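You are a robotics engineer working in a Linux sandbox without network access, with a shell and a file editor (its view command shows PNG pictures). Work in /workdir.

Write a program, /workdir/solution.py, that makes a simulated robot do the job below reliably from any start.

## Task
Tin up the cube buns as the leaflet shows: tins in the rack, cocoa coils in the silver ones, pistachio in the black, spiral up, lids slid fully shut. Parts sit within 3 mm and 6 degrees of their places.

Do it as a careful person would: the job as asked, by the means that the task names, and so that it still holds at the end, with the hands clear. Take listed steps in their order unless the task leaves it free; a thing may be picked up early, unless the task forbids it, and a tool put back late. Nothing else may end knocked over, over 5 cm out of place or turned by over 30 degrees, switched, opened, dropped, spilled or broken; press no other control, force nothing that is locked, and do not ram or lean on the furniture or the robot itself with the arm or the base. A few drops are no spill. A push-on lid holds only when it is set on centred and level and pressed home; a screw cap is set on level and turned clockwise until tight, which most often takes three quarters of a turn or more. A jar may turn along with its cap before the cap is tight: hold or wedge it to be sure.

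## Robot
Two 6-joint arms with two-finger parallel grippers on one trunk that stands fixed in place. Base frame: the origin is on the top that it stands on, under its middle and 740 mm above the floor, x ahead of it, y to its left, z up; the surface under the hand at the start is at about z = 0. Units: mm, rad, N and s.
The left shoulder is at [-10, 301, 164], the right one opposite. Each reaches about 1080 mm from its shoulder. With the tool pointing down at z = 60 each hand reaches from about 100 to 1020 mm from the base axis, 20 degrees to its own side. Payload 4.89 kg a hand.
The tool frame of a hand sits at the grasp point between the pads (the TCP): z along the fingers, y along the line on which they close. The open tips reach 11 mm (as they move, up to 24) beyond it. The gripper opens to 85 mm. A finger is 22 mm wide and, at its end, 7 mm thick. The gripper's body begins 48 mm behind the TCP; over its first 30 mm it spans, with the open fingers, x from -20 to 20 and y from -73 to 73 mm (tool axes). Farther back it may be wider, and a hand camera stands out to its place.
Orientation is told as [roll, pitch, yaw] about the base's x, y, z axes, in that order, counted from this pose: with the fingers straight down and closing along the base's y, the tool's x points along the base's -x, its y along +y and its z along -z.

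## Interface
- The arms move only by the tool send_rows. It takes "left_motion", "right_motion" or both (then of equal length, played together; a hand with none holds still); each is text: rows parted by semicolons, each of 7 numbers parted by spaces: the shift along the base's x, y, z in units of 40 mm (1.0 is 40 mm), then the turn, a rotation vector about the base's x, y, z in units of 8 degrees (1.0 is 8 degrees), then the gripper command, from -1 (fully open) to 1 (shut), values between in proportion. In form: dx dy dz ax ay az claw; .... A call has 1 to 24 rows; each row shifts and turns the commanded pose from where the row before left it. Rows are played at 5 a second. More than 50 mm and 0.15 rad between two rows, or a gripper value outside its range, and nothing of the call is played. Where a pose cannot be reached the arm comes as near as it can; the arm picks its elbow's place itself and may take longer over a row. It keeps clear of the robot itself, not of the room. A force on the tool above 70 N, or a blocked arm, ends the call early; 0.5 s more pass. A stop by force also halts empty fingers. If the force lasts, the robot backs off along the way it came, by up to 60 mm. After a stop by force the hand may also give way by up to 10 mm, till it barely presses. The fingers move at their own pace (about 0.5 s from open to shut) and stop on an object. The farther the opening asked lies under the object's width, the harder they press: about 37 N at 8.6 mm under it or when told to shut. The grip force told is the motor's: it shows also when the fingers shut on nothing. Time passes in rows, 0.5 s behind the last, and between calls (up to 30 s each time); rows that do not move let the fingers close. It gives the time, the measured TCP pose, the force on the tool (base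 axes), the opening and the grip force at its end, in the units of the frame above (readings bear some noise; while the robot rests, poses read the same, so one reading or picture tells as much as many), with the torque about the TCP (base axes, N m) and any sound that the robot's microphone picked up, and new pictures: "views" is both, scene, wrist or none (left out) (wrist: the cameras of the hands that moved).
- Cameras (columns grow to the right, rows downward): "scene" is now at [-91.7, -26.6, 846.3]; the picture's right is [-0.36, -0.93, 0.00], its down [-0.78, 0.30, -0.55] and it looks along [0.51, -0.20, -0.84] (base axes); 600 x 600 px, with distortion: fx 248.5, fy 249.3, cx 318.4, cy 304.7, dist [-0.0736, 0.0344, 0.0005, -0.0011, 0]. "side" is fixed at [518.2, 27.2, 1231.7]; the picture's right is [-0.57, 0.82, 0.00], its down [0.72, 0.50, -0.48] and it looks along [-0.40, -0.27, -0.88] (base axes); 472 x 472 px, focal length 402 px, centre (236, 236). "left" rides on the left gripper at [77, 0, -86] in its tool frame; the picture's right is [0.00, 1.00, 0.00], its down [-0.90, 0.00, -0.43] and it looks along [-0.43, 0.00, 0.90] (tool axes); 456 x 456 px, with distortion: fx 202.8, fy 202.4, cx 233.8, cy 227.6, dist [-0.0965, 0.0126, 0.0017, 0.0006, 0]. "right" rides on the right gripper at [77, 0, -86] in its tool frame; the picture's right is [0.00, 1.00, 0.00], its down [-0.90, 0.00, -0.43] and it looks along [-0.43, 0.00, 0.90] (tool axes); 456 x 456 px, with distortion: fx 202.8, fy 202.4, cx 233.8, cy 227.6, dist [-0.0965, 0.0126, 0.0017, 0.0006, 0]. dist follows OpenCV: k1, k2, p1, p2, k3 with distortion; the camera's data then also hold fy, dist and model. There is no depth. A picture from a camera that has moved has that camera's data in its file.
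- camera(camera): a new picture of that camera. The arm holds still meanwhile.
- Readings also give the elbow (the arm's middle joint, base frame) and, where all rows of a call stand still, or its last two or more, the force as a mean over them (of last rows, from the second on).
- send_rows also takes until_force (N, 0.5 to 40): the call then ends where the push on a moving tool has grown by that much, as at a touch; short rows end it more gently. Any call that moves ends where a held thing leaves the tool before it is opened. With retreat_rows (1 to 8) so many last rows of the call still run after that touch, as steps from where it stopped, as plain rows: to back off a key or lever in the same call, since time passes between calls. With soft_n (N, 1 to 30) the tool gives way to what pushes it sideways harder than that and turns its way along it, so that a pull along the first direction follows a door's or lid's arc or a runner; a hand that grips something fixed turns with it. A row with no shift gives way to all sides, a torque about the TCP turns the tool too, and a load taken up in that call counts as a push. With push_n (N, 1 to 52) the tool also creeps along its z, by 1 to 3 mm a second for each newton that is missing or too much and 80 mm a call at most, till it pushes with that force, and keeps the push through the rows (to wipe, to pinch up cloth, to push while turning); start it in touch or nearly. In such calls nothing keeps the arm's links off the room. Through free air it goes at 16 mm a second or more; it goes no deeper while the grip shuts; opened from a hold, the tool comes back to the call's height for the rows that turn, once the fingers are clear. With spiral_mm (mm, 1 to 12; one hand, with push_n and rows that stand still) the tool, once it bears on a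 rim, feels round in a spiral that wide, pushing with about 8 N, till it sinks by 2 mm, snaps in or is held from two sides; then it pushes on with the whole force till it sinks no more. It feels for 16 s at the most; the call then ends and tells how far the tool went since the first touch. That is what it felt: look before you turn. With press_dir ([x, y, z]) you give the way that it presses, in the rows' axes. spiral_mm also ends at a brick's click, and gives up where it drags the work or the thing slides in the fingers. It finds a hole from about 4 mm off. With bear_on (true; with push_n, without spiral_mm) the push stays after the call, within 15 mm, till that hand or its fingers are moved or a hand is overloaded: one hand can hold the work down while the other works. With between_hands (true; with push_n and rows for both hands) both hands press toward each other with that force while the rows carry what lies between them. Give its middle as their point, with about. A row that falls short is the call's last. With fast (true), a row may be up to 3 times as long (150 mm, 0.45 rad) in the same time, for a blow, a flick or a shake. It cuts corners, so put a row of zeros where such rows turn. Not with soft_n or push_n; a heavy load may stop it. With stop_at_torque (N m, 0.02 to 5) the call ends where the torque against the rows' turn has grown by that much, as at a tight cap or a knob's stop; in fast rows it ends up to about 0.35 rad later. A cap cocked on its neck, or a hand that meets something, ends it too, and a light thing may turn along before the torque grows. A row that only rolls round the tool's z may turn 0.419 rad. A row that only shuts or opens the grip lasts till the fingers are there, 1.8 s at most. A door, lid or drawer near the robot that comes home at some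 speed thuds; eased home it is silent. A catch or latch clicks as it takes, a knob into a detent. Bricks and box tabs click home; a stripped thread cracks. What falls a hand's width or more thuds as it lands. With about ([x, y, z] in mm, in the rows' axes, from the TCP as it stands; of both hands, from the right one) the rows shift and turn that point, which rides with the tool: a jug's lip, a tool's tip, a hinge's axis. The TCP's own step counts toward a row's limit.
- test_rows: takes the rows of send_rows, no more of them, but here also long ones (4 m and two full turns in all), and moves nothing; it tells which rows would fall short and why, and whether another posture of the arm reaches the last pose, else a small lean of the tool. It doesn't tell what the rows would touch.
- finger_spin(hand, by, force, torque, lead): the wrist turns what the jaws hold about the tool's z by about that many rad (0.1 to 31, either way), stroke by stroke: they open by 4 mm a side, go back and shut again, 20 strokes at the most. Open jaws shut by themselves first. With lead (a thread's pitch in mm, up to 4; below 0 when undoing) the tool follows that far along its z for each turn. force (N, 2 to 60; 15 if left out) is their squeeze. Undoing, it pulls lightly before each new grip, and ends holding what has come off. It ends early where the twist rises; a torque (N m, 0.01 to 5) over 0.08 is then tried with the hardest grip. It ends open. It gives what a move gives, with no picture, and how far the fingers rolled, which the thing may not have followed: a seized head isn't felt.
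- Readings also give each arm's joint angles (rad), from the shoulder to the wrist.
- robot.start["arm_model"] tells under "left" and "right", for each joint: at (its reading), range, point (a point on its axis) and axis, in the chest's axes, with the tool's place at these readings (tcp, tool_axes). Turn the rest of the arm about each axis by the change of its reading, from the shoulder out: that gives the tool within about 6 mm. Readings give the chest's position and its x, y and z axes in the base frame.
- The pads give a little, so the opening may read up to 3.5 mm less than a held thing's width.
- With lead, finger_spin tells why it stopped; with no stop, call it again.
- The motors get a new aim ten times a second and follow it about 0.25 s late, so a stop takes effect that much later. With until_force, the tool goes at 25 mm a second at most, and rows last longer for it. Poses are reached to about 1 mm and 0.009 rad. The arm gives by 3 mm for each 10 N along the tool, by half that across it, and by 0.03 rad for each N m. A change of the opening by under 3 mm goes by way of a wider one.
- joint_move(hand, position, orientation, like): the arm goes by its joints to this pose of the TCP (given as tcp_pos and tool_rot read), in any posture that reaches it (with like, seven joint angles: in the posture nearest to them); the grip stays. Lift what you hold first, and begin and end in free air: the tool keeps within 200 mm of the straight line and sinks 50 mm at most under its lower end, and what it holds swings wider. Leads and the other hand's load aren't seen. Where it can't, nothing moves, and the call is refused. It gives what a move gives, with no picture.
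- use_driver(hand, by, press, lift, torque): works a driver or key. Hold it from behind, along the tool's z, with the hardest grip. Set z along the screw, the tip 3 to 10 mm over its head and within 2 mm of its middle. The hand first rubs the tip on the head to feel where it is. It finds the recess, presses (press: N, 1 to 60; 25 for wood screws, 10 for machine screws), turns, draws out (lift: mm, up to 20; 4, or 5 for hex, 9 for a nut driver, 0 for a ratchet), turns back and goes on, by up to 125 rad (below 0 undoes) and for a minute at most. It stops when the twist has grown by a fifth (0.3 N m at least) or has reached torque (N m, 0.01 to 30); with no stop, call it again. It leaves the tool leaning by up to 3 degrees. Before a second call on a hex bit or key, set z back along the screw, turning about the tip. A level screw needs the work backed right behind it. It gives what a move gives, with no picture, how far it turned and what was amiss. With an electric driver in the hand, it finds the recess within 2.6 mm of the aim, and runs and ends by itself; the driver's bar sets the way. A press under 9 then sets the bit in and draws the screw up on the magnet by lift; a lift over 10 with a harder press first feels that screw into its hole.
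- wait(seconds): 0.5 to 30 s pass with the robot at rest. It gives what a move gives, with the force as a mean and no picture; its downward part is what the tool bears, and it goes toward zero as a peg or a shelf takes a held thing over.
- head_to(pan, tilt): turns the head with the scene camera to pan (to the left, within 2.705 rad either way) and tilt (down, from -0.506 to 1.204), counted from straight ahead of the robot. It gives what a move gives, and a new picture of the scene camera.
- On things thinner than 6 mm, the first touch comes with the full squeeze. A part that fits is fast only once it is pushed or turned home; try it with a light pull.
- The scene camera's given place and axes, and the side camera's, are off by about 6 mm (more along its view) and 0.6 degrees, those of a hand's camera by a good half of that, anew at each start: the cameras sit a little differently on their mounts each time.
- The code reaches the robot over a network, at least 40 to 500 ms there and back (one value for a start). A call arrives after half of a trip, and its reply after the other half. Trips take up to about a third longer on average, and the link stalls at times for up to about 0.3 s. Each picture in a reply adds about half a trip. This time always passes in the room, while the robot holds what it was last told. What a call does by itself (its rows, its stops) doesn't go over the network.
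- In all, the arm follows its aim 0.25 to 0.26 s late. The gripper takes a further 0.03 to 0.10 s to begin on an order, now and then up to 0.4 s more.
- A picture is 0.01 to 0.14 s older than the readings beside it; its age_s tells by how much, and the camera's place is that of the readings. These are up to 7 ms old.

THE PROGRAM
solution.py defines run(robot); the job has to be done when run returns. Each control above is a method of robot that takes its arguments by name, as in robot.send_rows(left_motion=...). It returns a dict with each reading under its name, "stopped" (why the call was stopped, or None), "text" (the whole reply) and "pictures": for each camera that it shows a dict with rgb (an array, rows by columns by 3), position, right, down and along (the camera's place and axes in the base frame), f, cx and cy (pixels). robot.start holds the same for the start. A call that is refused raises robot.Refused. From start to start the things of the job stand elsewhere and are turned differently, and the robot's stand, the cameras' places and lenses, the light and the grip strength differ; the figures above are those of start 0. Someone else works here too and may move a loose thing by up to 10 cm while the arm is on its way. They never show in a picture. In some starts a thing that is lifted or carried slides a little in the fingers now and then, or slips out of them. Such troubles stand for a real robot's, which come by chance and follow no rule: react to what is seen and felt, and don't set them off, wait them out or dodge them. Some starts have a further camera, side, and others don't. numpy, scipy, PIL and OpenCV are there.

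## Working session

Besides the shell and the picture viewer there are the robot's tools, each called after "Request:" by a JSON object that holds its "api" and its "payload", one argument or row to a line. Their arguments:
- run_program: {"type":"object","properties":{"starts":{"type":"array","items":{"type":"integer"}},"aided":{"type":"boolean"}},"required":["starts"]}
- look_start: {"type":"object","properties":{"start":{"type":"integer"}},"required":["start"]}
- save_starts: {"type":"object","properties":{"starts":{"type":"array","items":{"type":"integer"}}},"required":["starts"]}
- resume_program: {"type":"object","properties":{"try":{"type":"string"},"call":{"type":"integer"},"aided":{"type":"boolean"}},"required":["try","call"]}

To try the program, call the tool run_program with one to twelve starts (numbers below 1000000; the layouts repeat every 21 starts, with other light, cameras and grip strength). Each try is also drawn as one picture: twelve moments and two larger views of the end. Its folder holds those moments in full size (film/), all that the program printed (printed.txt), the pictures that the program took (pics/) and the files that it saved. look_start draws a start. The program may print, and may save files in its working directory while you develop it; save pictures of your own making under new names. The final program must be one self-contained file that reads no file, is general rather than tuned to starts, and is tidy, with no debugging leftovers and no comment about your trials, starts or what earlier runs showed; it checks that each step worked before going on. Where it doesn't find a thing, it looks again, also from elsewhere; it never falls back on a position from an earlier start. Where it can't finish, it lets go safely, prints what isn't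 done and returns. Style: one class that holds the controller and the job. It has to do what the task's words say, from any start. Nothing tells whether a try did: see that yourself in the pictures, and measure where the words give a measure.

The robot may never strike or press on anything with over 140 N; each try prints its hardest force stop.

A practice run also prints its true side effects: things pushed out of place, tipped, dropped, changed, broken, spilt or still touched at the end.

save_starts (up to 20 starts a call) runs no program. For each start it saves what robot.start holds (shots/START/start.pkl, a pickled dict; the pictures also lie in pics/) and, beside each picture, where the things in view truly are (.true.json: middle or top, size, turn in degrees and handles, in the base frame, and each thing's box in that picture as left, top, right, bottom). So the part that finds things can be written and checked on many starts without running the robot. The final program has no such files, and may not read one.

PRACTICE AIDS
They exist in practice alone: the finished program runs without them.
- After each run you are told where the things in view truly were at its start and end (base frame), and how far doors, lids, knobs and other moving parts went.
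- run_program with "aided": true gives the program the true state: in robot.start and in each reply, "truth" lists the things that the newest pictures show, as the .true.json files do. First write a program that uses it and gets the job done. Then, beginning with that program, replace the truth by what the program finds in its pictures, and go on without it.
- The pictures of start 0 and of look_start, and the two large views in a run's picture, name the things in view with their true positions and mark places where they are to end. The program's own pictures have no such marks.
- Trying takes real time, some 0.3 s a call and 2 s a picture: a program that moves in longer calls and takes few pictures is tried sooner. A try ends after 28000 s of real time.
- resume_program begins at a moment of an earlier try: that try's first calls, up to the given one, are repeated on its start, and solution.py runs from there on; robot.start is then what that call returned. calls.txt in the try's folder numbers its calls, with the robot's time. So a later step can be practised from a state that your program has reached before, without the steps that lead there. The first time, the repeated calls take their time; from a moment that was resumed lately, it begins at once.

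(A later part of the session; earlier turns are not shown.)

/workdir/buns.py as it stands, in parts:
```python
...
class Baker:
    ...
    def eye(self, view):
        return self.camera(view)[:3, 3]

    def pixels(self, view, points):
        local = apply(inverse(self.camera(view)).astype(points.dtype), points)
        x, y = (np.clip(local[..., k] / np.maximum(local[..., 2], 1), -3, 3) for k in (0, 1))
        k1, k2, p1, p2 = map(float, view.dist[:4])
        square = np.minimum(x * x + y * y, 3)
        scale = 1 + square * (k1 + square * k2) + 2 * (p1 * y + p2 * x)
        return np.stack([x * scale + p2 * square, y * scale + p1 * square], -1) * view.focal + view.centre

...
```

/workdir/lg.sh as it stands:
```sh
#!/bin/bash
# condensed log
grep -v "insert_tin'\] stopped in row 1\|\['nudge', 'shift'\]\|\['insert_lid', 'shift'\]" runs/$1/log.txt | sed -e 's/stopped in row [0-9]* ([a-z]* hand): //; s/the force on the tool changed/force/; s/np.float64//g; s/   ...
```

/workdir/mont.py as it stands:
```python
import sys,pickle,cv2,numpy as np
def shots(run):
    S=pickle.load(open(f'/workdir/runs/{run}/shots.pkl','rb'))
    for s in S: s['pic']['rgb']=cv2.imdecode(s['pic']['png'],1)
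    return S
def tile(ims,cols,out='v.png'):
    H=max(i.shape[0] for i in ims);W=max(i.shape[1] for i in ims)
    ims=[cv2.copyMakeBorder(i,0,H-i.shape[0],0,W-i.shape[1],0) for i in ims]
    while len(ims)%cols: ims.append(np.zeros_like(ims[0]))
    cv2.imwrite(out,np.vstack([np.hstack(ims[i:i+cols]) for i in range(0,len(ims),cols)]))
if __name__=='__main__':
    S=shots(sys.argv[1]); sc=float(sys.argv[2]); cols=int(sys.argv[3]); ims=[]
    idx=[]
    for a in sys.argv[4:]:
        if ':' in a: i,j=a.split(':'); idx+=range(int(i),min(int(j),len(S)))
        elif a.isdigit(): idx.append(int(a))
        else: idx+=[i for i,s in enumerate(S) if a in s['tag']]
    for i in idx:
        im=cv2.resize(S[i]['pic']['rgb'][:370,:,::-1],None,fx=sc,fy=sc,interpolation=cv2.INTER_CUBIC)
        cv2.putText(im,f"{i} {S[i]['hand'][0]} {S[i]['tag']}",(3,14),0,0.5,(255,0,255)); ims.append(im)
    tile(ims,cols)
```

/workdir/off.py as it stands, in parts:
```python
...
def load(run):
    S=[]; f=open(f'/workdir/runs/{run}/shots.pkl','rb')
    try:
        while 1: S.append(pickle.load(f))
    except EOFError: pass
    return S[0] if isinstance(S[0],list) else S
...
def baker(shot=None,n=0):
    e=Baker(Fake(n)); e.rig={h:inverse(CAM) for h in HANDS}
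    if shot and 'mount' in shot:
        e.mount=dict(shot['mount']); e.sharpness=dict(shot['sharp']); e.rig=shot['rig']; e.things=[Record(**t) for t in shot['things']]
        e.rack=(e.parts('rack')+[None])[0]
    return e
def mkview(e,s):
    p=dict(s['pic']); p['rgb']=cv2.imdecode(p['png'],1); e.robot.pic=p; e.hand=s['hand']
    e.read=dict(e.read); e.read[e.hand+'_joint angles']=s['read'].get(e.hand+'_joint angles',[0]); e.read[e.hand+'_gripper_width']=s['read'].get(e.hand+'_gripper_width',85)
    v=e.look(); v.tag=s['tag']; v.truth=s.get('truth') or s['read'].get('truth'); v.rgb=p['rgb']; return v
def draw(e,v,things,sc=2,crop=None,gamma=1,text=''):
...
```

```bash
cd /workdir && sed -n 980,1481p buns.py | head -c 29500
```

```text
                    skip = [part] + [thing for thing in self.things if slot is not None and thing.slot == slot]
                    known[key] = self.strain(hand, place, grip.width + 8, skip)
                if np.isfinite(known[key]):
                    plans.append(Record(part=part, hand=hand, grip=grip, pick=pick, place=place, goal=goal, slot=slot, spin=spin,
                                        cost=cost + known[key] + extra, held=inverse(grip.pose)))
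        return plans

    def direct_plans(self, part, known):
        spins = {"tin": (0, 180), "coil": range(0, 360, 30), "lid": (0,)}[part.kind]
        return self.plans(part, self.grips(part),
                          [(self.seat(part.kind, slot), slot, spin, 0) for slot in self.open_slots(part.kind)
                           if part.sort in (None, slot % 2) for spin in spins], known)

    def table_goals(self, part, pose, count):
        """A part tilted as in the pose, set down with any turn on the free spots nearest to the rack or the part."""
        spots = [spot for spot in self.spots if self.room([(*spot, 20)], [part])[0] > 55]
        spots.sort(key=lambda spot: size(spot - centre(part)[:2]) + size(spot - centre(self.rack)[:2]))
        pose = grounded(part.kind, at(*-apply(pose, MIDDLE[part.kind])) @ pose)
        return [at(*spot, yaw=yaw) @ pose for spot in spots[:count] for yaw in range(0, 360, 30)]

    def relay_plans(self, part, known):
        """Ways to put a part down where it is easier to take to a slot."""
        goals, before = [], part.pose
        for part.pose in self.table_goals(part, at(), 8):
            goals.append((part.pose, None, 0, 100 + min([plan.cost for plan in self.direct_plans(part, known)], default=np.inf)))
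        part.pose = before
        return self.plans(part, self.grips(part), [goal for goal in goals if np.isfinite(goal[3])], known)

    def pinches(self, part):
        """Ways to hold a tumbled part from above, with the fingers closing on a line that is about level."""
        grips = []
        for (frame, depth, width, cost), side, lean in product(PINCHES[part.kind], (0, 180), np.arange(0, 360, 7.5)):
            pose = frame @ at(yaw=side) @ DOWN @ turned(y=lean)
            pick = part.pose @ pose
            tips = apply(pose, [(x, y * (width / 2 + 1), depth) for x, y in product((-11, 0, 11), (-1, 1))])
            if tilt(pick @ DOWN) < 70 and abs(pick[2, 1]) < 0.65 \
                    and self.unhidden(-1e5 * pose[:3, 2], tips, at(), OPAQUE[part.kind]).all():
                grips.append(Record(pose=pose @ at(z=depth - tip_reach(width)), wide=min(OPEN, 1.2 * width + 8),
                                    width=width, play=6,
                                    cost=cost + 100 * abs(pick[2, 1])))
        return grips

    def righting_plans(self, part, turning):
        """Ways to put a tumbled part down on a free spot, as it is or turned towards upright; a lid falls flat from half way."""
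        now, is_lid = tilt(part.pose), part.kind == "lid"
        angle = turning * (now - min(now / 2, 45 if is_lid else 15) if now < 120 else 105 if is_lid else 90)
        plans = []
        for grip in self.pinches(part):
            pick = part.pose @ grip.pose
            for axis in np.outer((1, -1), pick[:3, 1] * (1, 1, 0)) if now > 150 else [-split(part.pose)[0]]:
                turn = turned(*angle * axis / size(axis))
                lean = max(tilt(pick @ DOWN), tilt(turn @ pick @ DOWN))
                if lean < 48 + angle / 4:
                    goals = self.table_goals(part, turn @ part.pose, 6)
                    plans += self.plans(part, [grip], [(goal, None, 0, lean + tilt(goal)) for goal in goals], {})
        return plans

    def pouring_plans(self, slot):
        """Ways to take a tin from its pocket and tip it out low over a bare spot, so that a rolling coil stays within reach."""
        def stray(goal):
            end = apply(goal, (0, 0, 400))[:2]
            return size(end - np.clip(end, (170, -400), (450, 400))) / 3

        tin = self.filling("tin", slot)
        grips = [grip for grip in self.grips(tin) if grip.width == 56]
        goals = [(at(z=z) @ goal, None, 0, 2 * z + stray(goal)) for sign, z in product((1, -1), (5, 20, 40))
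                 for goal in self.table_goals(tin, turned(y=sign * POURING), 12)]
        plans = self.plans(tin, grips, goals, {})
        for plan in plans:
            plan.slot = slot
        return plans

    def on_rack(self, part):
        return part.slot is None and (abs(apply(inverse(self.rack.pose), centre(part))[:2]) < (195, 65)).all()

    def high(self, plan):
        """Height of the tool at which the part in it clears the rack and all that is or may be on it."""
        part, grip = plan.part, plan.grip.pose[:3, 3]
        others = [thing for thing in self.things if thing.kind in KINDS and thing is not part]
        lift = 120 if len(others) < 11 or any(map(self.on_rack, others)) else 100 if part.kind == "lid" else 80
        return lift + max(grip[2], size(grip - MIDDLE[part.kind]) + 35 * (tilt(part.pose) > 30))

    def first_reachable(self, plans):
        """The cheapest plan that the robot says it can reach; plans of like cost are tried hand by hand."""
        known, hand = {}, self.hand
        for plan in sorted(plans, key=lambda plan: (plan.cost // 60, plan.hand != hand, plan.cost)):
            keys = [(plan.hand, (pose.round(1) + 0.0).tobytes()) for pose in (plan.pick, plan.place)]
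            if len(known) < 150 and all(known.get(key, True) for key in keys):
                self.use(plan.hand)
                for key, pose in zip(keys, (plan.pick, plan.place)):
                    if key not in known:
                        known[key] = self.reachable(pose, self.high(plan))
                    if not known[key]:
                        self.spoiled.append((plan.hand, pose))
                        break
                else:
                    return plan
        return None

    def open_slots(self, kind):
        """Slots that wait for a part of this kind."""
        earlier = KINDS[:KINDS.index(kind)]
        return [slot for slot in range(4) if not self.filling(kind, slot) and all(self.filling(other, slot) for other in earlier)
                and slot not in self.askew]

    def choose(self, kind):
        """The easiest next step with a part of this kind; one that lies on the rack comes first."""
        loose = [part for part in self.parts(kind) if part.slot is None
                 and any(part.sort in (None, slot % 2) for slot in self.open_slots(kind))]
        for parts in ([part for part in loose if self.on_rack(part)], loose):
            upright, known = [part for part in parts if tilt(part.pose) < 30], {}
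            direct = [plan for part in upright for plan in self.direct_plans(part, known)]
            plan = (self.first_reachable([plan for plan in direct if plan.cost < 130])
                    or self.first_reachable([plan for plan in direct if plan.cost >= 130]
                                            + [plan for part in upright for plan in self.relay_plans(part, known)]))
            for turning in (True, False):
                plan = plan or self.first_reachable([plan for part in parts if tilt(part.pose) >= 30
                                                     for plan in self.righting_plans(part, turning)])
            if plan:
                return plan
        return None

    # ---------------------------------------------------------------- Handling

    def inspect(self, plan):
        """Look at the part closely from two places and end over it; returns whether it is where it was thought to be."""
        part, high = plan.part, max(self.high(plan), plan.pick[2, 3] + 60)
        hover = self.ascent(plan.pick, high)[-1]
        ahead = at(yaw=split(hover @ DOWN)[1])
        shifts = [apply(ahead, shift)
                  for shift in ((80, 0, 10), (30, 70, 10), (30, -70, 10), (-50, 0, 20), (0, 45, 20), (0, -45, 20))]
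        views = self.look_at_end(part) if part.kind != "lid" and 60 < tilt(part.pose) < 120 else []
        views += self.look_from([at(*shift) @ hover for shift in shifts], high, 1)
        self.travel(hover, high, gap=OPEN)
        views.append(self.look())
        least = self.believable(part) * (0.9 if tilt(part.pose) > 30 else 1)
        return self.locate(part, views) > least and (len(self.visible(part, views[-1])[0]) < 10
                                                     or self.fit([part], views[-1:], FIXED, 1) > 0.8 * least)

    def runner(self, lid):
        """The tin on whose flanges a lid lies, if there is one."""
        for tin in self.parts("tin"):
            local = inverse(tin.pose) @ lid.pose
            if tin.slot is not None and (abs(local[:3, 3] - (0, -20, LID_FOOT)) < (8, 38, 9)).all() \
                    and size(change(at(), local)[1]) < 15:
                return tin
        return None

    def holding(self, plan):
        return self.gap[self.hand] < plan.grip.width and abs(self.width() - plan.grip.width) < plan.grip.play + 1 \
            and self.width() > 0.8

    def grasp(self, plan):
        """Take hold of a part from above and lift it."""
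        part, grip = plan.part, plan.grip
        plan.pick = part.pose @ grip.pose
        *between, top = self.ascent(plan.pick, max(plan.pick[2, 3] + 30, self.aim[self.hand][2, 3] - 25))
        self.go(top, gap=grip.wide, rest=1)
        why = self.settle(*between, plan.pick, within=1.5)
        if why and size(change(self.tool(self.hand), plan.pick)[0]) > grip.play + 1.5:
            raise RuntimeError(why)
        self.go(gap=grip.width - (6 if part.kind == "coil" else 11), rest=1)
        if not self.holding(plan):
            self.go(gap=grip.wide, rest=1)
            raise RuntimeError("the fingers did not close on the part")
        tin = part.kind == "lid" and self.runner(part)
        if tin:
            back = LID_START - 12 - (inverse(tin.pose) @ part.pose)[1, 3]
            self.go(at(*back * tin.pose[:3, 1]) @ self.aim[self.hand], step=4, until_force=12)
        self.go(*self.ascent(self.aim[self.hand], max(self.high(plan), plan.pick[2, 3] + 30)), step=25)

    def check_hold(self, plan):
        """See how the part sits in the fingers by now, and that the rack is still in its place."""
        part, view = plan.part, self.look()
        gripped = view.tool @ inverse(plan.grip.pose)

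        def slide(pose):
            return (pose @ plan.grip.pose - view.tool)[:3, 3]

        def doubt(pose):
            x, y, z = slide(pose)
            return 0.02 * np.hypot(np.hypot(x, y), max(0, z - 2)) + (0 if part.kind == "lid" else 0.012) * max(0, -z)

        swings, play = ((0,), SLIPPING) if part.kind == "coil" else ((0, 7, -7), SWINGING)
        guesses = [at(z=-z) @ view.tool @ turned(y=swing) @ inverse(plan.grip.pose)
                   for z, swing in product((-4, 0, 4, 8, 12), swings)]
        self.fit_best(part, guesses, [view], play, doubt, axes=view.tool)
        if part.kind == "coil":
            self.orient(part, [view])
        turn = change(part.pose, gripped)[1]
        if size(turn) < {"tin": 0, "coil": 6, "lid": 4.8}[part.kind]:
            part.pose = about(centre(part), turned(*turn)) @ part.pose
        score = self.fit([part], [view], SLIPPING, 2, axes=view.tool)
        if not self.holding(plan) or score < 0.75 * GOOD or size(turn) > 18 or part.kind == "lid" and slide(part.pose)[2] < -8:
            raise RuntimeError("the part has slipped")
        plan.held = inverse(view.tool) @ part.pose
        if not self.follow_rack([view], 1.5):
            raise RuntimeError("the rack has moved")

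    def aim_at(self, plan, y=0.0, z=0.0, x=0.0):
        """Tool pose that brings the held part to its seat, or this far from it."""
        return self.seat(plan.part.kind, plan.slot) @ at(x, y, z, plan.spin) @ inverse(plan.held)

    def release(self, plan, rise=50):
        self.go(gap=plan.grip.width + 10, rest=1)
        self.go(*self.ascent(self.aim[self.hand], self.aim[self.hand][2, 3] + rise))

    def put_down(self, plan, place):
        """Lower the held part onto the table with the tool in this pose, and let go."""
        self.hover(plan, place)
        self.follow(at(z=30) @ place, at(z=8) @ place, until_force=4)
        if self.tool(self.hand)[2, 3] > place[2, 3] + 22:
            raise RuntimeError("something is in the way")
        self.follow(at(z=-8) @ place, step=2, until_force=3)
        self.release(plan)

    def hover(self, plan, pose):
        """Carry the held part to above where it is with the tool in this pose."""
        self.travel(self.ascent(pose, max(self.high(plan), pose[2, 3] + 30))[-1], self.high(plan))

    def insert_tin(self, plan):
        """Lower the held tin into its pocket; where it stands on the rim, lift it and aim anew."""
        self.hover(plan, self.aim_at(plan))
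        for _ in range(3):
            self.check_hold(plan)
            self.go(self.aim_at(plan, z=58))
            self.settle(self.aim_at(plan, z=33))
            self.follow(self.aim_at(plan, z=-4), until_force=6)
            if self.tool(self.hand)[2, 3] < self.aim_at(plan, z=8)[2, 3]:
                return self.release(plan, 70)
            self.go(at_height(self.aim[self.hand], self.high(plan)))
        raise RuntimeError("the tin does not go into its pocket")

    def insert_coil(self, plan):
        """The fingers don't fit in beside the coil: they stop over the rim and ease open till it slides down."""
        self.hover(plan, self.aim_at(plan))
        for _ in range(3):
            self.check_hold(plan)
            low = self.aim_at(plan)
            tips = apply(low, hand_points(plan.grip.width))[:, 2].min()
            low = at(z=self.filling("tin", plan.slot).pose[2, 3] + RIM + 2 - tips) @ low
            self.settle(at(z=20) @ low)
            self.settle(low)
            if self.tool(self.hand)[2, 3] < low[2, 3] + 4:
                for slack in (-1.2, -0.5, 1):
                    self.follow(gap=plan.grip.width + slack, rest=3)
                    if self.read[self.hand + "_grip_force"] < 0.6:
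                        break
                    self.follow(gap=plan.grip.width - 6, rest=1)
                return self.release(plan)
            self.go(at_height(self.aim[self.hand], self.high(plan)))
        raise RuntimeError("the coil does not go into its tin")

    def lopsidedness(self, plan):
        """The mean torque about the middle line of the held lid, in N m."""
        lid, torques = self.tool(self.hand) @ plan.held, []
        lever = (self.tool(self.hand) - lid)[:3, 3] / 1000
        for _ in range(3):
            self.read = self.robot.wait(seconds=0.5)
            torques.append(self.read[self.hand + "_moment"] + np.cross(lever, self.read[self.hand + "_contact_force"]))
        return np.mean(torques, 0) @ lid[:3, 1]

    def lay_lid(self, plan):
        """Lower the held lid's lip onto the near ends of the flanges; returns its height over its seat."""
        self.settle(self.aim_at(plan, z=4), within=0.6)
        touched = self.shift(z=-9, step=1, until_force=2.5)
        return self.tool(self.hand)[2, 3] - self.aim_at(plan)[2, 3] if touched else np.inf

    def level_lid(self, plan, z):
        """Roll a lid that is held by its tab till it bears on both flanges; returns by how much."""
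        roll = 0.0
        for _ in range(6):
            self.follow(self.aim_at(plan, z=z - 1 - 0.4 * abs(roll)), step=1)
            torque = self.lopsidedness(plan)
            step = 0 if abs(torque) < 0.02 else np.sign(torque) * (0.5 if torque * roll < 0 else 1)
            plan.held = plan.held @ about(MIDDLE["lid"], turned(y=-step))
            roll += step
            if abs(step) < 1:
                break
        return abs(roll)

    def slide_lid(self, plan, z):
        """Slide the held lid to its stop, easing it up where it drags on the flanges; returns whether it got there."""
        if self.follow(self.aim_at(plan, 22, z + 0.3), step=4, until_force=6):
            return False
        x = -0.8 * self.off_centre(plan.slot)[0]
        for ease in (0.5, 1.2, 1.9):
            if not self.follow(self.aim_at(plan, 44, z + ease, x), step=4, until_force=6):
                self.follow(self.aim_at(plan, 52.5, z + ease, x), step=1.5, until_force=9)
                return True
        return False

    def insert_lid(self, plan):
        """Slide the held lid onto its tin; where it jams, draw it back and try once more."""
        self.hover(plan, self.aim_at(plan, y=20))
        self.follow(self.aim_at(plan, 20, 20), self.aim_at(plan, z=16), until_force=6)
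        for _ in range(2):
            self.check_hold(plan)
            z = self.lay_lid(plan)
            if abs(z) < 5 and plan.grip.width < 10 and self.level_lid(plan, z) >= 1:
                z = self.lay_lid(plan)
            if abs(z) < 4 and self.slide_lid(plan, z):
                return self.release(plan)
            if not self.holding(plan):
                break
            self.follow(at_height(self.aim_at(plan, -8), self.aim[self.hand][2, 3]), step=4, until_force=12)
            self.go(self.aim_at(plan, -8, 16), self.aim_at(plan, z=16), until_force=8)
        raise RuntimeError("the lid does not slide on")

    def verify(self, part, slot):
        """Look at a tin or a lid that was put into a slot and note whether it sits there; returns whether it was seen."""
        is_lid = part.kind == "lid"
        holder, place = (self.filling("tin", slot), at(0, LID_SHUT, LID_FOOT)) if is_lid else (self.rack, SLOTS[slot])
        self.forget(part)
        part.pose = holder.pose @ place
        views = self.look_round(part.pose[:3, 3], 140, ((10, 0), (100, 0), (50, 60), (50, -60)), 2)
        self.things.append(part)
        self.follow_rack(views)
        seat = holder.pose @ place
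        guesses = [seat] + [seat @ at(0, y, z) for y, z in product((-5, 0, 5), (0, 4.5)) if is_lid and (y or z)]
        score = self.fit_best(part, guesses, views, (4, 4, 3, 3, 3, 3), lambda pose: 0.006 * size(change(seat, pose)[0]))
        (x, y, z), turn = change(at(), inverse(seat) @ part.pose)
        if score > GOOD and abs(x) < 2.7 and -2.3 < y < 2.7 and abs(z) < 2.2 and size(turn) < 4.5:
            part.pose, part.slot = seat @ at(x, y, 0, turn[2]), slot
            if not is_lid and self.content(part, views):
                self.bed(slot)
        return score > GOOD

    def content(self, tin, views):
        """The coil that the views show in a tin, if any; it has the tin's slot if it lies flat with its spiral up."""
        coil = Record(kind="coil", pose=tin.pose @ at(z=FLOOR), slot=None)
        red, green, blue = self.tint(coil, views)
        if blue - red > 0.2:
            return None
        coil.sort = int(green > red)
        offsets = [offset for clear, offset in self.spirals(coil, coil.pose, views) if clear > 0.65]
        if offsets and np.ptp(offsets, axis=0).max() < 3:
            top = coil.pose = coil.pose @ at(*np.mean(offsets, 0))
            if self.fit([coil], views, (1, 1, 0, 0, 0, 0), 1.5) > 0.5:
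                coil.slot = tin.slot
            coil.pose = (coil.pose + top) / 2
        return coil

    def bed(self, slot):
        """Press flat and centre what lies in a tin, or note that it has to come out; returns whether anything lies there."""
        tin, presses = self.filling("tin", slot), 0
        for attempt in range(8):
            views = self.look_round(tin.pose[:3, 3], 140, ((77, 0), (25, 0), (60, 35), (60, -35)), 2)
            if not views:
                raise RuntimeError("the tin can't be looked into")
            self.forget(self.filling("coil", slot))
            self.follow_rack(views)
            self.fit([tin], views, (2, 2, 0, 0, 0, 1), 2)
            coil = self.content(tin, views)
            if not coil:
                return False
            off, tin_off = (coil.pose - tin.pose)[:2, 3], tin.pose[:2, :2] @ self.off_centre(slot)
            presses += coil.slot is None
            if coil.sort != slot % 2 or presses > 2:
                break
            if coil.slot is not None and max(size(off), size(off + tin_off) - 0.6) < max(1.7, 1.2 + 0.2 * attempt):
                self.things.append(coil)
                return True
            self.nudge(coil, tin, off + 0.35 * tin_off)
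        self.askew.add(slot)
        return True

    def nudge(self, coil, tin, off):
        """Press a coil flat and drag it to the middle of its tin with the shut fingertips on its top."""
        top = at(*off / 2) @ tin.pose @ at(z=FLOOR + COIL_HEIGHT)
        grips = [Record(pose=at(0, 0, COIL_HEIGHT + 2 * abs(lean) / 15, yaw) @ DOWN @ turned(y=lean) @ at(z=-tip_reach(0)),
                        cost=3 * abs(lean))
                 for yaw, lean in product(range(0, 360, 90), (0, -15, 15))]
        poses = [top @ at(z=-COIL_HEIGHT) @ grip.pose for grip in grips]
        plans = [Record(part=coil, hand=hand, grip=grip, pick=pose, place=pose,
                        cost=grip.cost + self.strain(hand, pose, 0, [tin]) + 40 * (hand != self.hand)
                        + size(change(self.aim[hand], pose)[1]) / 20) for hand, (grip, pose) in product(HANDS, zip(grips, poses))]
        plan = self.first_reachable([plan for plan in plans if np.isfinite(plan.cost)])
        if not plan:
            raise RuntimeError("the coil can't be reached in its tin")
        self.travel(at(z=45) @ plan.pick, 110, gap=0, rest=2)
        self.settle(at(z=6) @ plan.pick, within=1.5)
        self.shift(z=-11, step=10, until_force=3)
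        self.follow(push_n=4, rest=3)
        self.shift(*-off, step=0.7, push_n=4, rest=1)
        self.go(at(z=70) @ self.aim[self.hand])

    def pour(self, plan):
        """Tip the held tin out over the table, draw it back from what comes out, and right it."""
        pivot, axis = apply(plan.goal, MIDDLE["tin"]), split(plan.goal)[0] / POURING
        arc = [at(z=back / 2) @ about(pivot, turned(*-back * axis)) @ plan.place for back in np.linspace(70, 0, 15)]
        away = at(*-30 * plan.goal[:3, 2]) @ plan.place
        self.travel(arc[0], self.high(plan))
        self.go(*arc, rest=4)
        self.go(away, plan.place, away, at(z=40) @ away, rest=2)
        self.go(at(z=60) @ arc[0])

    def carry_out(self, plan):
        """Do one step; returns whether the part's place is known afterwards."""
        part, before = plan.part, plan.part.pose
        pouring = part.slot is not None
        if not self.inspect(plan):
            self.spoiled.append((plan.hand, plan.pick))
            self.illusions.append(apply(before, MIDDLE[part.kind]))
            return False
        shift, turn = change(before, part.pose)
        if size(shift) > 8 or size(turn) > 15:
            return True
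        self.askew.discard(part.slot)
        part.slot = None
        self.grasp(plan)
        if plan.slot is None:
            self.put_down(plan, plan.place)
            part.pose = plan.goal
            return False
        if pouring:
            self.pour(plan)
        getattr(self, "insert_" + part.kind)(plan)
        if part.kind != "coil":
            return self.verify(part, plan.slot)
        self.forget(part)
        return self.bed(plan.slot)

    def back_out(self, plan):
        """After a failed step: put back what is still in the hand, and rise. Returns where the part may be."""
        self.read = self.robot.wait(seconds=0.5)
        where = self.tool(self.hand)[:3, 3]
        if self.holding(plan):
            try:
                self.put_down(plan, plan.pick)
            except RuntimeError:
                if self.holding(plan):
                    self.shift(z=-self.aim[self.hand][2, 3], until_force=4)
            where = self.tool(self.hand)[:3, 3]
        if self.gap[self.hand] < plan.grip.width and self.width() > 1:
            self.follow(gap=plan.grip.width + 10, rest=1)
        self.rise(140)
        return where

    def attempt(self, plan):
        """Carry out a plan; after trouble, back out and look for the part again."""
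        try:
            if self.carry_out(plan):
                return
            where = centre(plan.part)
        except RuntimeError as trouble:
            print(f"Trouble with a {plan.part.kind}: {trouble}")
            if str(trouble) != LOST:
                self.spoiled += [(plan.hand, plan.pick), (plan.hand, plan.place)]
            where = self.back_out(plan)
        self.askew.discard(plan.part.slot)
        self.forget(plan.part)
        if self.rack_lost:
            self.regain_rack()
        self.seek(plan.part.kind, where, plan.pick @ inverse(plan.grip.pose))

    def step(self):
        """Do the next thing that is due; returns whether there was any."""
        for slot in self.askew:
            plan = self.first_reachable(self.pouring_plans(slot))
            if plan:
                self.attempt(plan)
                self.seek("coil", apply(plan.goal, (0, 0, RIM)))
                return True
        for kind in KINDS:
            if self.open_slots(kind) and self.searches[kind] < 3:
                plan = self.choose(kind)
                if plan:
                    self.attempt(plan)
                else:
                    self.searches[kind] += 1
                    for part in self.parts(kind):
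                        if part.slot is None:
                            self.illusions.append(centre(part))
                            self.forget(part)
                    self.seek(kind, centre(self.rack))
                return True
        return False

    def work(self):
        for self.hand in HANDS:
            self.rise(ABOVE_ALL + 40)
        explored = False
        for _ in range(60):
            try:
                if not explored:
                    self.explore()
                    explored = True
                if not self.step():
                    break
            except (RuntimeError, self.robot.Refused) as trouble:
                print(f"Trouble: {trouble}")
                self.rise(180)
                if not explored:
                    break
        self.rise(180)
        undone = [f"{kind} {slot + 1}" for kind in KINDS for slot in range(4) if not self.filling(kind, slot)]
        print("Not in place: " + ", ".join(undone) if undone else "All four buns are tinned up.")


def run(robot):
    Baker(robot).work()
```

```bash
cd /workdir && cat runs/042_start194/printed.txt; ./lg.sh 042_start194 170 | wc -l; ./lg.sh 042_start194 170 | grep -n -i "slipped\|NO PLAN" | head
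```

```text
Trouble with a tin: the held thing left the tool
Trouble with a coil: the part has slipped
Not in place: coil 3, lid 3
133
43:334 #73 BACK OUT holding False the part has slipped
79:522 #143 NO PLAN coil
91:599 #169 NO PLAN coil
103:677 #195 NO PLAN coil
```

```bash
cd /workdir && ./lg.sh 042_start194 190 | sed -n 34,108p; ls runs/042_start194; cat dev.py; cat off.py
```

```text
288 #63 hold q0.78 [-0.5 0.3 -0.4] [ 0. -0.1 0.1] w 42.3 rack q0.78 [ 0. -0.] ERR[-0. 0.5 1.5] tilt0 
300 #65 content 1 q0.93 [ 0.9 -0.5] ERR[-0.8 -0.2 -0.3] tilt0 tin ERR[-0.4 0.8 0. ] tilt0
300 #65 PLAN coil (153.7,-87.8,0.0 y-0 t0) -> 0 right lean 0/0 w 42 cost 1 
303 #67 inspect 0.86 0.85 (154.0,-87.3,0.0 y0 t0) [0.3 0.5 0. ] ERR[-0. 0.7 -0.3] tilt0
312 #68 hold q0.93 [ 0.3 0.5 -0.9] [-0. 0. 0.1] w 42.5 rack q0.85 [0. 0.] ERR[0.1 1.4 0.4] tilt1 
321 #70 content 0 q0.81 [0. 0.] ERR[-0.8 0.1 -0.3] tilt0 tin ERR[0.1 0.1 0. ] tilt0
321 #70 PLAN coil (77.8,-163.7,0.0 y-0 t0) -> 2 right lean 15/15 w 42 cost 31 
325 #72 inspect 0.96 0.91 (77.9,-163.8,0.0 y-0 t0) [ 0.1 -0.1 0. ] ERR[-0.1 1.2 -0.3] tilt0
334 #73 hold q0.54 [ 12.5 -0.2 -22.3] [ -86.8 -155.7 -23.5] w 36.1 ERR[-5.5 84.1 66.2] tilt0 
334 #73 BACK OUT holding False the part has slipped
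337 #73 SEEK coil [260.9 -88.4 115. ]
346 #77 discover coil [] 
350 #79 BED 2 False set()
353 #81 content 1 q0.98 [-1.3 -0.3] ERR[-0.3 0.5 -0.3] tilt0 tin ERR[-0. 0.2 0. ] tilt0
356 #83 content 1 q0.85 [ 1. -0.7] ERR[-0.4 -0.3 -0.3] tilt0 tin ERR[0.3 0.7 0. ] tilt0
360 #85 content 0 q0.89 [ 0.2 -0.2] ERR[-0.5 0.2 -0.3] tilt0 tin ERR[0.6 0.4 0. ] tilt0
360 #85 discover coil [] 
360 #85 discover coil [] 
382 #92 discover coil ['(107.9,-770.4,26.0 y-6 t85) s0 q0.72 l-0.6 ERR[-155.5 -603. 6.1] tilt0'] 
382 #92 truth [([263.0, 84.0, 21.0], 0), ([262.0, -4.0, 21.0], 0), ([262.0, -181.0, 21.0], 0)]
382 #92 PLAN coil (107.9,-770.4,26.0 y-6 t85) -> (74.3,-163.4,5.4 y84 t15) right lean 33/38 w 42 cost 55 
393 #95 INSPECT FAILED 0.39 0.39 (107.6,-797.7,30.8 y-3 t95) [ -0.3 -27.3 4.8] ERR[-153.5 -603. 8.7] tilt0
393 #95 SEEK coil [ 108.4 -784.2 29.7]
401 #99 discover coil [] 
408 #101 content 1 q0.80 [ 0.9 -0.4] ERR[-0.2 -0.2 -0.3] tilt0 tin ERR[0.2 0.8 0. ] tilt0
410 #103 BED 2 False set()
412 #105 content 1 q0.91 [-1.2 -0.4] ERR[ 0.2 -0. -0.3] tilt0 tin ERR[ 0.6 -0.2 0. ] tilt0
415 #107 content 0 q0.81 [ 0.3 -0. ] ERR[-0.1 -0.3 -0.3] tilt0 tin ERR[ 0.9 -0. 0. ] tilt0
415 #107 discover coil [] 
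415 #107 discover coil [] 
435 #114 discover coil ['(109.3,-769.7,26.8 y-5 t85) s0 q0.70 l-0.5 ERR[-154. -602.3 7. ] tilt0'] 
435 #114 truth []
435 #114 PLAN coil (109.3,-769.7,26.8 y-5 t85) -> (136.5,121.8,5.4 y-155 t15) right lean 55/15 w 42 cost 71 
447 #117 INSPECT FAILED 0.45 0.45 (108.4,-771.5,20.9 y-1 t74) [-0.9 -1.8 -5.9] ERR[-153.9 -603.7 3.7] tilt0
447 #117 SEEK coil [ 108.1 -784.5 24.7]
456 #121 discover coil [] 
462 #123 content 1 q0.85 [ 1. -0.5] ERR[-0.1 -0.4 -0.3] tilt0 tin ERR[0.4 0.6 0. ] tilt0
465 #125 BED 2 False set()
467 #127 content 1 q0.84 [-1.3 -0.2] ERR[ 0.4 0.1 -0.3] tilt0 tin ERR[ 0.6 -0.2 0. ] tilt0
470 #129 content 0 q0.79 [0.3 0. ] ERR[-0.2 -0.2 -0.3] tilt0 tin ERR[0.8 0.1 0. ] tilt0
470 #129 discover coil [] 
470 #129 discover coil [] 
491 #136 discover coil [] 
522 #143 discover coil [] 
522 #143 truth []
522 #143 NO PLAN coil
522 #143 SEEK coil [252.8 -49.3 12. ]
531 #147 discover coil [] 
535 #149 BED 2 False set()
538 #151 content 1 q0.97 [-1.2 -0.1] ERR[ 0.1 0.5 -0.3] tilt0 tin ERR[0.1 0.2 0. ] tilt0
542 #153 content 1 q0.80 [ 0.8 -0.2] ERR[-0.2 0.3 -0.3] tilt0 tin ERR[-0. 1.1 0. ] tilt0
545 #155 content 0 q0.74 [0.2 0.4] ERR[-0.2 0.2 -0.3] tilt0 tin ERR[0.4 0.4 0. ] tilt0
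545 #155 discover coil [] 
545 #155 discover coil [] 
567 #162 discover coil [] 
599 #169 discover coil [] 
599 #169 truth [([263.0, 84.0, 21.0], 0), ([262.0, -4.0, 21.0], 0), ([262.0, -181.0, 21.0], 0)]
599 #169 NO PLAN coil
599 #169 SEEK coil [252.3 -49.1 12. ]
609 #173 discover coil [] 
613 #175 BED 2 False set()
617 #177 content 1 q0.84 [-1.3 0. ] ERR[ 0.4 0.4 -0.3] tilt0 tin ERR[0.4 0.1 0. ] tilt0
620 #179 content 1 q0.86 [ 0.8 -0.3] ERR[-0.2 0. -0.3] tilt0 tin ERR[0.1 0.9 0. ] tilt0
624 #181 content 0 q0.72 [0.2 0.2] ERR[-0.2 0.4 -0.3] tilt0 tin ERR[0.6 0.6 0. ] tilt0
624 #181 discover coil [] 
624 #181 discover coil [] 
647 #188 discover coil [] 
677 #195 discover coil [] 
677 #195 truth [([263.0, 84.0, 21.0], 0), ([262.0, -4.0, 21.0], 0), ([262.0, -181.0, 21.0], 0)]
677 #195 NO PLAN coil
677 #195 SEEK coil [252.6 -49.1 12. ]
687 #199 discover coil [] 
691 #201 BED 2 False set()
694 #203 content 1 q0.86 [-1.2 -0.1] ERR[-0. 0.3 -0.3] tilt0 tin ERR[0.1 0.1 0. ] tilt0
698 #205 content 1 q0.82 [ 0.8 -0.2] ERR[-0. 0.3 -0.3] tilt0 tin ERR[0.1 1.1 0. ] tilt0
calls.txt
film
film.png
log.txt
pics
printed.txt
shots.pkl
solution.py
"""Logging wrapper for development runs."""
import sys; sys.path.insert(0,'/workdir')
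import importlib.util, pickle, time, traceback, shutil, os
from buns import *
import buns
cv2.setNumThreads(1)
np.set_printoptions(suppress=True,precision=1,linewidth=200)
NAME={'tin':'cube tin','coil':'dough coil','lid':'sliding lid','rack':'tin rack','leaflet':'leaflet'}
def P(p): return f"({p[0,3]:.1f},{p[1,3]:.1f},{p[2,3]:.1f} y{split(p)[1]:.0f} t{tilt(p):.0f})"
class Proxy:
    def __init__(s,robot,dev): s.r=robot; s.d=dev; s.start=robot.start; s.Refused=robot.Refused
    def __getattr__(s,k): return getattr(s.r,k)
    def camera(s,camera):
        r=s.r.camera(camera=camera); p=dict(r['pictures'][camera]); p['png']=cv2.imencode('.png',p.pop('rgb'))[1]
        s.d.truth=r.get('truth',[])
        st=[f.name for f in traceback.extract_stack() if f.filename.endswith('buns.py')]
        tag=next((n for n in st[::-1] if n not in('look','look_from','look_round')),'')
        pickle.dump(dict(tag=tag,hand=camera,pic=p,truth=s.d.truth,read={k:v for k,v in s.d.read.items() if k not in('pictures','text','truth')},
            things=[dict(vars(t)) for t in s.d.things],mount=dict(s.d.mount),sharp=dict(s.d.sharpness),rig=s.d.rig),s.d.sf); s.d.sf.flush()
        s.d.n+=1
        return r
class Dev(Baker):
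    n=0; truth=[]; depth=0; lastfit=0
    def __init__(s,robot):
        s.f=open('log.txt','w'); s.sf=open('shots.pkl','wb'); super().__init__(Proxy(robot,s))
    def log(s,*a): print(f"{s.read.get('time',0):.0f} #{s.n}",*a,file=s.f,flush=True)
    def err(s,part):
        c=[t for t in s.truth if NAME[part.kind] in t['name']]
        if not c: return ''
        m=apply(part.pose,(0,0,{'tin':28,'coil':13.7,'lid':12.7,'rack':15}[part.kind]))
        t=min(c,key=lambda t:size(m-t['centre'])); return f"ERR{m-t['centre']} tilt{t['tilt']}"
    def fit(s,*a,**k):
        s.lastfit=super().fit(*a,**k); return s.lastfit
    def fit_best(s,*a,**k):
        s.lastfit=super().fit_best(*a,**k); return s.lastfit
    def follow(s,*a,**k):
        why=super().follow(*a,**k)
        if why:
            st=[f.name for f in traceback.extract_stack() if f.filename.endswith('buns.py')]
            s.log('    stop',st[-2:],why[:60],s.tool(s.hand)[:3,3],'F',np.array(s.read[s.hand+'_contact_force']),'w',s.width(),[v for k,v in s.read.items() if 'out of reach' in k])
        return why
    def explore(s):
        super().explore()
        s.log('EXPLORED sharp',s.sharpness,'mount',[np.r_[change(at(),m)] for m in s.mount.values()],'safe_x',round(s.safe_x),'spots',len(s.spots),'leaflets',[P(t.pose) for t in s.parts('leaflet')],'rack',P(s.rack.pose),'cpu',round(time.process_time()))
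    def discover(s,kind,*a,**k):
        old=s.parts(kind); t0=time.process_time(); super().discover(kind,*a,**k)
        s.log('  discover',kind,[f"{P(p.pose)} s{p.sort} q{p.score:.2f} l{p.light:.1f} {s.err(p) if len(old)>2 else ''}" for p in s.parts(kind) if not any(p is o for o in old)],'cpu',round(time.process_time()-t0,1))
    def choose(s,kind):
        t0=time.process_time(); p=super().choose(kind)
        if p: s.log('PLAN',kind,P(p.part.pose),'->',p.slot if p.slot is not None else P(p.goal),p.hand,'lean %.0f/%.0f'%(tilt(p.pick@DOWN),tilt(p.place@DOWN)),'w',p.grip.width,'cost',round(p.cost),'cpu',round(time.process_time()-t0,1))
        else: s.log('NO PLAN',kind)
        return p
    def locate(s,*a,**k):
        s.lastloc=super().locate(*a,**k); return s.lastloc
    def inspect(s,plan):
        b=plan.part.pose; r=super().inspect(plan); s.log('  inspect' if r else '  INSPECT FAILED',f'{s.lastloc:.2f} {s.lastfit:.2f}',P(plan.part.pose),change(b,plan.part.pose)[0],s.err(plan.part)); return r
    def follow_rack(s,views,within=0.0):
        s.pre=s.lastfit; b=s.rack.pose; s.lastfit=-1; r=super().follow_rack(views,within); s.rk=f"rack q{s.lastfit:.2f} {change(b,s.rack.pose)[0][:2]}"; return r
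    def check_hold(s,plan):
        s.rk=''; s.pre=None
        try: super().check_hold(plan)
        finally:
            d=change(inverse(plan.grip.pose),inverse(s.tool(s.hand))@plan.part.pose)
            s.log('  hold q%.2f'%(s.pre or s.lastfit),*d,'w',s.width(),s.rk,s.err(plan.part),'tin '+s.err(s.filling('tin',plan.slot)) if plan.part.kind=='lid' else '')
    def verify(s,part,slot):
        r=super().verify(part,slot); ref=s.rack.pose@SLOTS[slot] if part.kind=='tin' else s.filling('tin',slot).pose
        s.log('  verify' if r and part.slot is not None else '  VERIFY FAILED',part.kind,r,'q%.2f'%s.lastfit,*change(at(),inverse(ref)@part.pose),s.rk,s.err(part)); return r
    def nudge(s,*a): s.log('  nudge'); return super().nudge(*a)
    def content(s,tin,views):
        s.lastfit=-1; c=super().content(tin,views)
        if c: s.log('  content' if c.slot is not None else '  CONTENT ASKEW',c.sort,'q%.2f'%s.lastfit,(inverse(tin.pose)@c.pose)[:2,3],s.err(c),'tin',s.err(tin))
        return c
    def bed(s,slot):
        r=super().bed(slot)
        if not s.filling('coil',slot): s.log('  BED',slot,r,s.askew)
        return r
    def pour(s,plan): s.log('POUR',P(plan.goal),plan.hand,'lean %.0f/%.0f'%(tilt(plan.pick@DOWN),tilt(plan.place@DOWN)),'cost',round(plan.cost)); return super().pour(plan)
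    def regain_rack(s): s.log('REGAIN RACK'); super().regain_rack(); s.log('  rack',P(s.rack.pose),s.rack_score,s.err(s.rack))
    def step(s):
        try: return super().step()
        except Exception as e: s.log('STEP ERROR',repr(e)); raise
    def seek(s,kind,point,*g):
        s.log('SEEK',kind,point); super().seek(kind,point,*g)
        s.log('  truth',[(t['centre'],t['tilt']) for t in s.truth if NAME[kind] in t['name'] and size(np.subtract(t['centre'],point)[:2])<200])
    def back_out(s,plan): s.log('BACK OUT holding',s.holding(plan),sys.exc_info()[1]); return super().back_out(plan)
    def work(s):
        try: super().work()
        except Exception: s.log(traceback.format_exc()); raise
        finally: s.log('END cpu',round(time.process_time()))
def run(robot): Dev(robot).work()
import sys,pickle,json,time,glob
from buns import *
import buns
from mont import tile
from dev import P,NAME
np.set_printoptions(suppress=True,precision=2,linewidth=190)
CAM=at(77,0,-86); CAM[:3,:3]=np.array([[0,1,0],[-0.9023,0,-0.4311],[-0.4311,0,0.9023]]).T
def load(run):
    S=[]; f=open(f'/workdir/runs/{run}/shots.pkl','rb')
    try:
        while 1: S.append(pickle.load(f))
    except EOFError: pass
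    return S[0] if isinstance(S[0],list) else S
class Fake:
    Refused=ValueError
    def __init__(s,n=0): s.start=pickle.load(open(f'/workdir/shots/{n}/start.pkl','rb'))
    def camera(s,camera): return dict(pictures={camera:s.pic})
    def test_rows(s,**k): return dict(text='')
def baker(shot=None,n=0):
    e=Baker(Fake(n)); e.rig={h:inverse(CAM) for h in HANDS}
    if shot and 'mount' in shot:
        e.mount=dict(shot['mount']); e.sharpness=dict(shot['sharp']); e.rig=shot['rig']; e.things=[Record(**t) for t in shot['things']]
        e.rack=(e.parts('rack')+[None])[0]
    return e
def mkview(e,s):
    p=dict(s['pic']); p['rgb']=cv2.imdecode(p['png'],1); e.robot.pic=p; e.hand=s['hand']
    e.read=dict(e.read); e.read[e.hand+'_joint angles']=s['read'].get(e.hand+'_joint angles',[0]); e.read[e.hand+'_gripper_width']=s['read'].get(e.hand+'_gripper_width',85)
    v=e.look(); v.tag=s['tag']; v.truth=s.get('truth') or s['read'].get('truth'); v.rgb=p['rgb']; return v
def draw(e,v,things,sc=2,crop=None,gamma=1,text=''):
    im=v.rgb[:,:,::-1].copy()
    if gamma!=1: im=(255*(im/255.)**gamma).astype(np.uint8)
    o=np.zeros(2)
    if crop:
        c=e.pixels(v,centre(things[0])); o=np.clip(c-crop,0,456-2*crop).astype(int); im=im[o[1]:o[1]+2*crop,o[0]:o[0]+2*crop]
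    else: im=im[:370]
    im=cv2.resize(im,None,fx=sc,fy=sc,interpolation=cv2.INTER_CUBIC)
    for t in things:
        if t.kind not in MIDDLE: continue
        m,h=e.visible(t,v)
        for a,b in zip(m-h*.5,m+h*.5):
            q=(e.pixels(v,np.array([a,b]))-o+.5)*sc-.5
            cv2.line(im,tuple((q[0]*16).astype(int)),tuple((q[1]*16).astype(int)),(255,80,0),1,cv2.LINE_AA,4)
    cv2.putText(im,text,(3,14),0,.5,(255,0,255))
    return im
if __name__=='__main__':
    S=load(sys.argv[1]); sc=float(sys.argv[2]); cols=int(sys.argv[3]); idx=[]; ims=[]
    for a in sys.argv[4:]:
        if ':' in a: i,j=a.split(':'); idx+=range(int(i),min(int(j),len(S)))
        elif a.isdigit(): idx.append(int(a))
        else: idx+=[i for i,s in enumerate(S) if a in s['tag']]
    for i in idx:
        e=baker(S[min(i+1,len(S)-1)]); ims.append(draw(e,mkview(e,S[i]),[] if 'plain' in sys.argv else e.things,sc,text=f"{i} {S[i]['hand'][0]} {S[i]['tag']}"))
    tile(ims,cols)
```

```bash
cd /workdir && cat > t68.py <<'E'
from off import *
S=load('042_start194')
pt=np.array([47,-51,21.])
ims=[]
for i in list(range(70,93))+list(range(136,143)):
    e=baker(S[i]); v=mkview(e,S[i]); p=e.pixels(v,pt)
    tr=[(t['centre'],t['tilt']) for t in S[i]['truth'] if 'coil' in t['name'] and t['centre'][0]<200]
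    print(i,S[i]['tag'],S[i]['hand'],e.eye(v).round(),p.round(),tr)
    if (p>-10).all() and (p<466).all():
        im=draw(e,v,[],1,text=f'{i}') if p[1]<370 else v.rgb[86:,:,::-1].copy()
        q=p-(0,0 if p[1]<370 else 86)
        cv2.circle(im,tuple(q.astype(int)),25,(0,0,255),1); ims.append(im)
tile(ims,4)
E
python t68.py
```

```text
70 inspect right [  90. -137.  240.] [307. 235.] [([78.0, -165.0, 14.0], 0)]
71 inspect right [  49. -203.  232.] [301. 302.] [([78.0, -165.0, 14.0], 0)]
72 check_hold right [ 233. -131.  226.] [425. 169.] [([48.0, -51.0, 21.0], 90)]
73 seek right [ 234. -132.  290.] [386. 173.] [([48.0, -51.0, 21.0], 90)]
74 seek right [292. -28. 293.] [388.  83.] [([48.0, -51.0, 21.0], 90)]
75 seek right [173. -39. 293.] [314. 132.] [([48.0, -51.0, 21.0], 90)]
76 seek right [ 343. -142.  294.] [446. 144.] [([48.0, -51.0, 21.0], 90)]
77 bed right [267. -72. 249.] [412. 111.] [([48.0, -51.0, 21.0], 90)]
78 bed right [ 245. -114.  252.] [408. 153.] [([48.0, -51.0, 21.0], 90)]
79 bed right [272.  18. 253.] [379.  36.] [([48.0, -51.0, 21.0], 90)]
80 bed right [245. -27. 251.] [379.  81.] [([48.0, -51.0, 21.0], 90)]
81 bed right [ 273. -158.  252.] [438. 175.] [([48.0, -51.0, 21.0], 90)]
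82 bed right [ 247. -201.  248.] [434. 216.] [([48.0, -51.0, 21.0], 90)]
83 bed right [273. 108. 251.] [345. -43.] [([48.0, -51.0, 21.0], 90)]
84 bed right [248.  63. 253.] [342.   9.] [([48.0, -51.0, 21.0], 90)]
85 survey right [ 155. -629.  405.] [ 654. -253.] [([48.0, -51.0, 21.0], 90)]
86 survey right [ 320. -546.  404.] [607. -77.] [([48.0, -51.0, 21.0], 90)]
87 survey right [ 324. -327.  403.] [446. -88.] [([48.0, -51.0, 21.0], 90)]
88 survey right [322. -77. 406.] [255. -76.] [([47.0, -51.0, 21.0], 90)]
89 survey right [300. 173. 405.] [ 76. -52.] [([47.0, -51.0, 21.0], 90)]
90 survey right [ 82. 181. 405.] [104. 116.] [([47.0, -51.0, 21.0], 90)]
91 survey right [ 83. -58. 401.] [239. 108.] [([47.0, -51.0, 21.0], 90)]
92 look_at_end right [ 116. -647.  214.] [734. -68.] [([47.0, -51.0, 21.0], 90)]
136 survey left [155. 625. 397.] [-259. -263.] [([47.0, -51.0, 21.0], 90)]
137 survey left [321. 547. 399.] [-216.  -74.] [([47.0, -51.0, 21.0], 90)]
138 survey left [323. 326. 395.] [-52. -80.] [([47.0, -51.0, 21.0], 90)]
139 survey left [321.  79. 401.] [136. -68.] [([47.0, -51.0, 21.0], 90)]
140 survey left [ 304. -172.  397.] [317. -50.] [([47.0, -51.0, 21.0], 90)]
141 survey left [  82. -181.  399.] [310. 113.] [([47.0, -51.0, 21.0], 90)]
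142 survey left [ 83.  56. 398.] [169. 114.] [([47.0, -51.0, 21.0], 90)]
```

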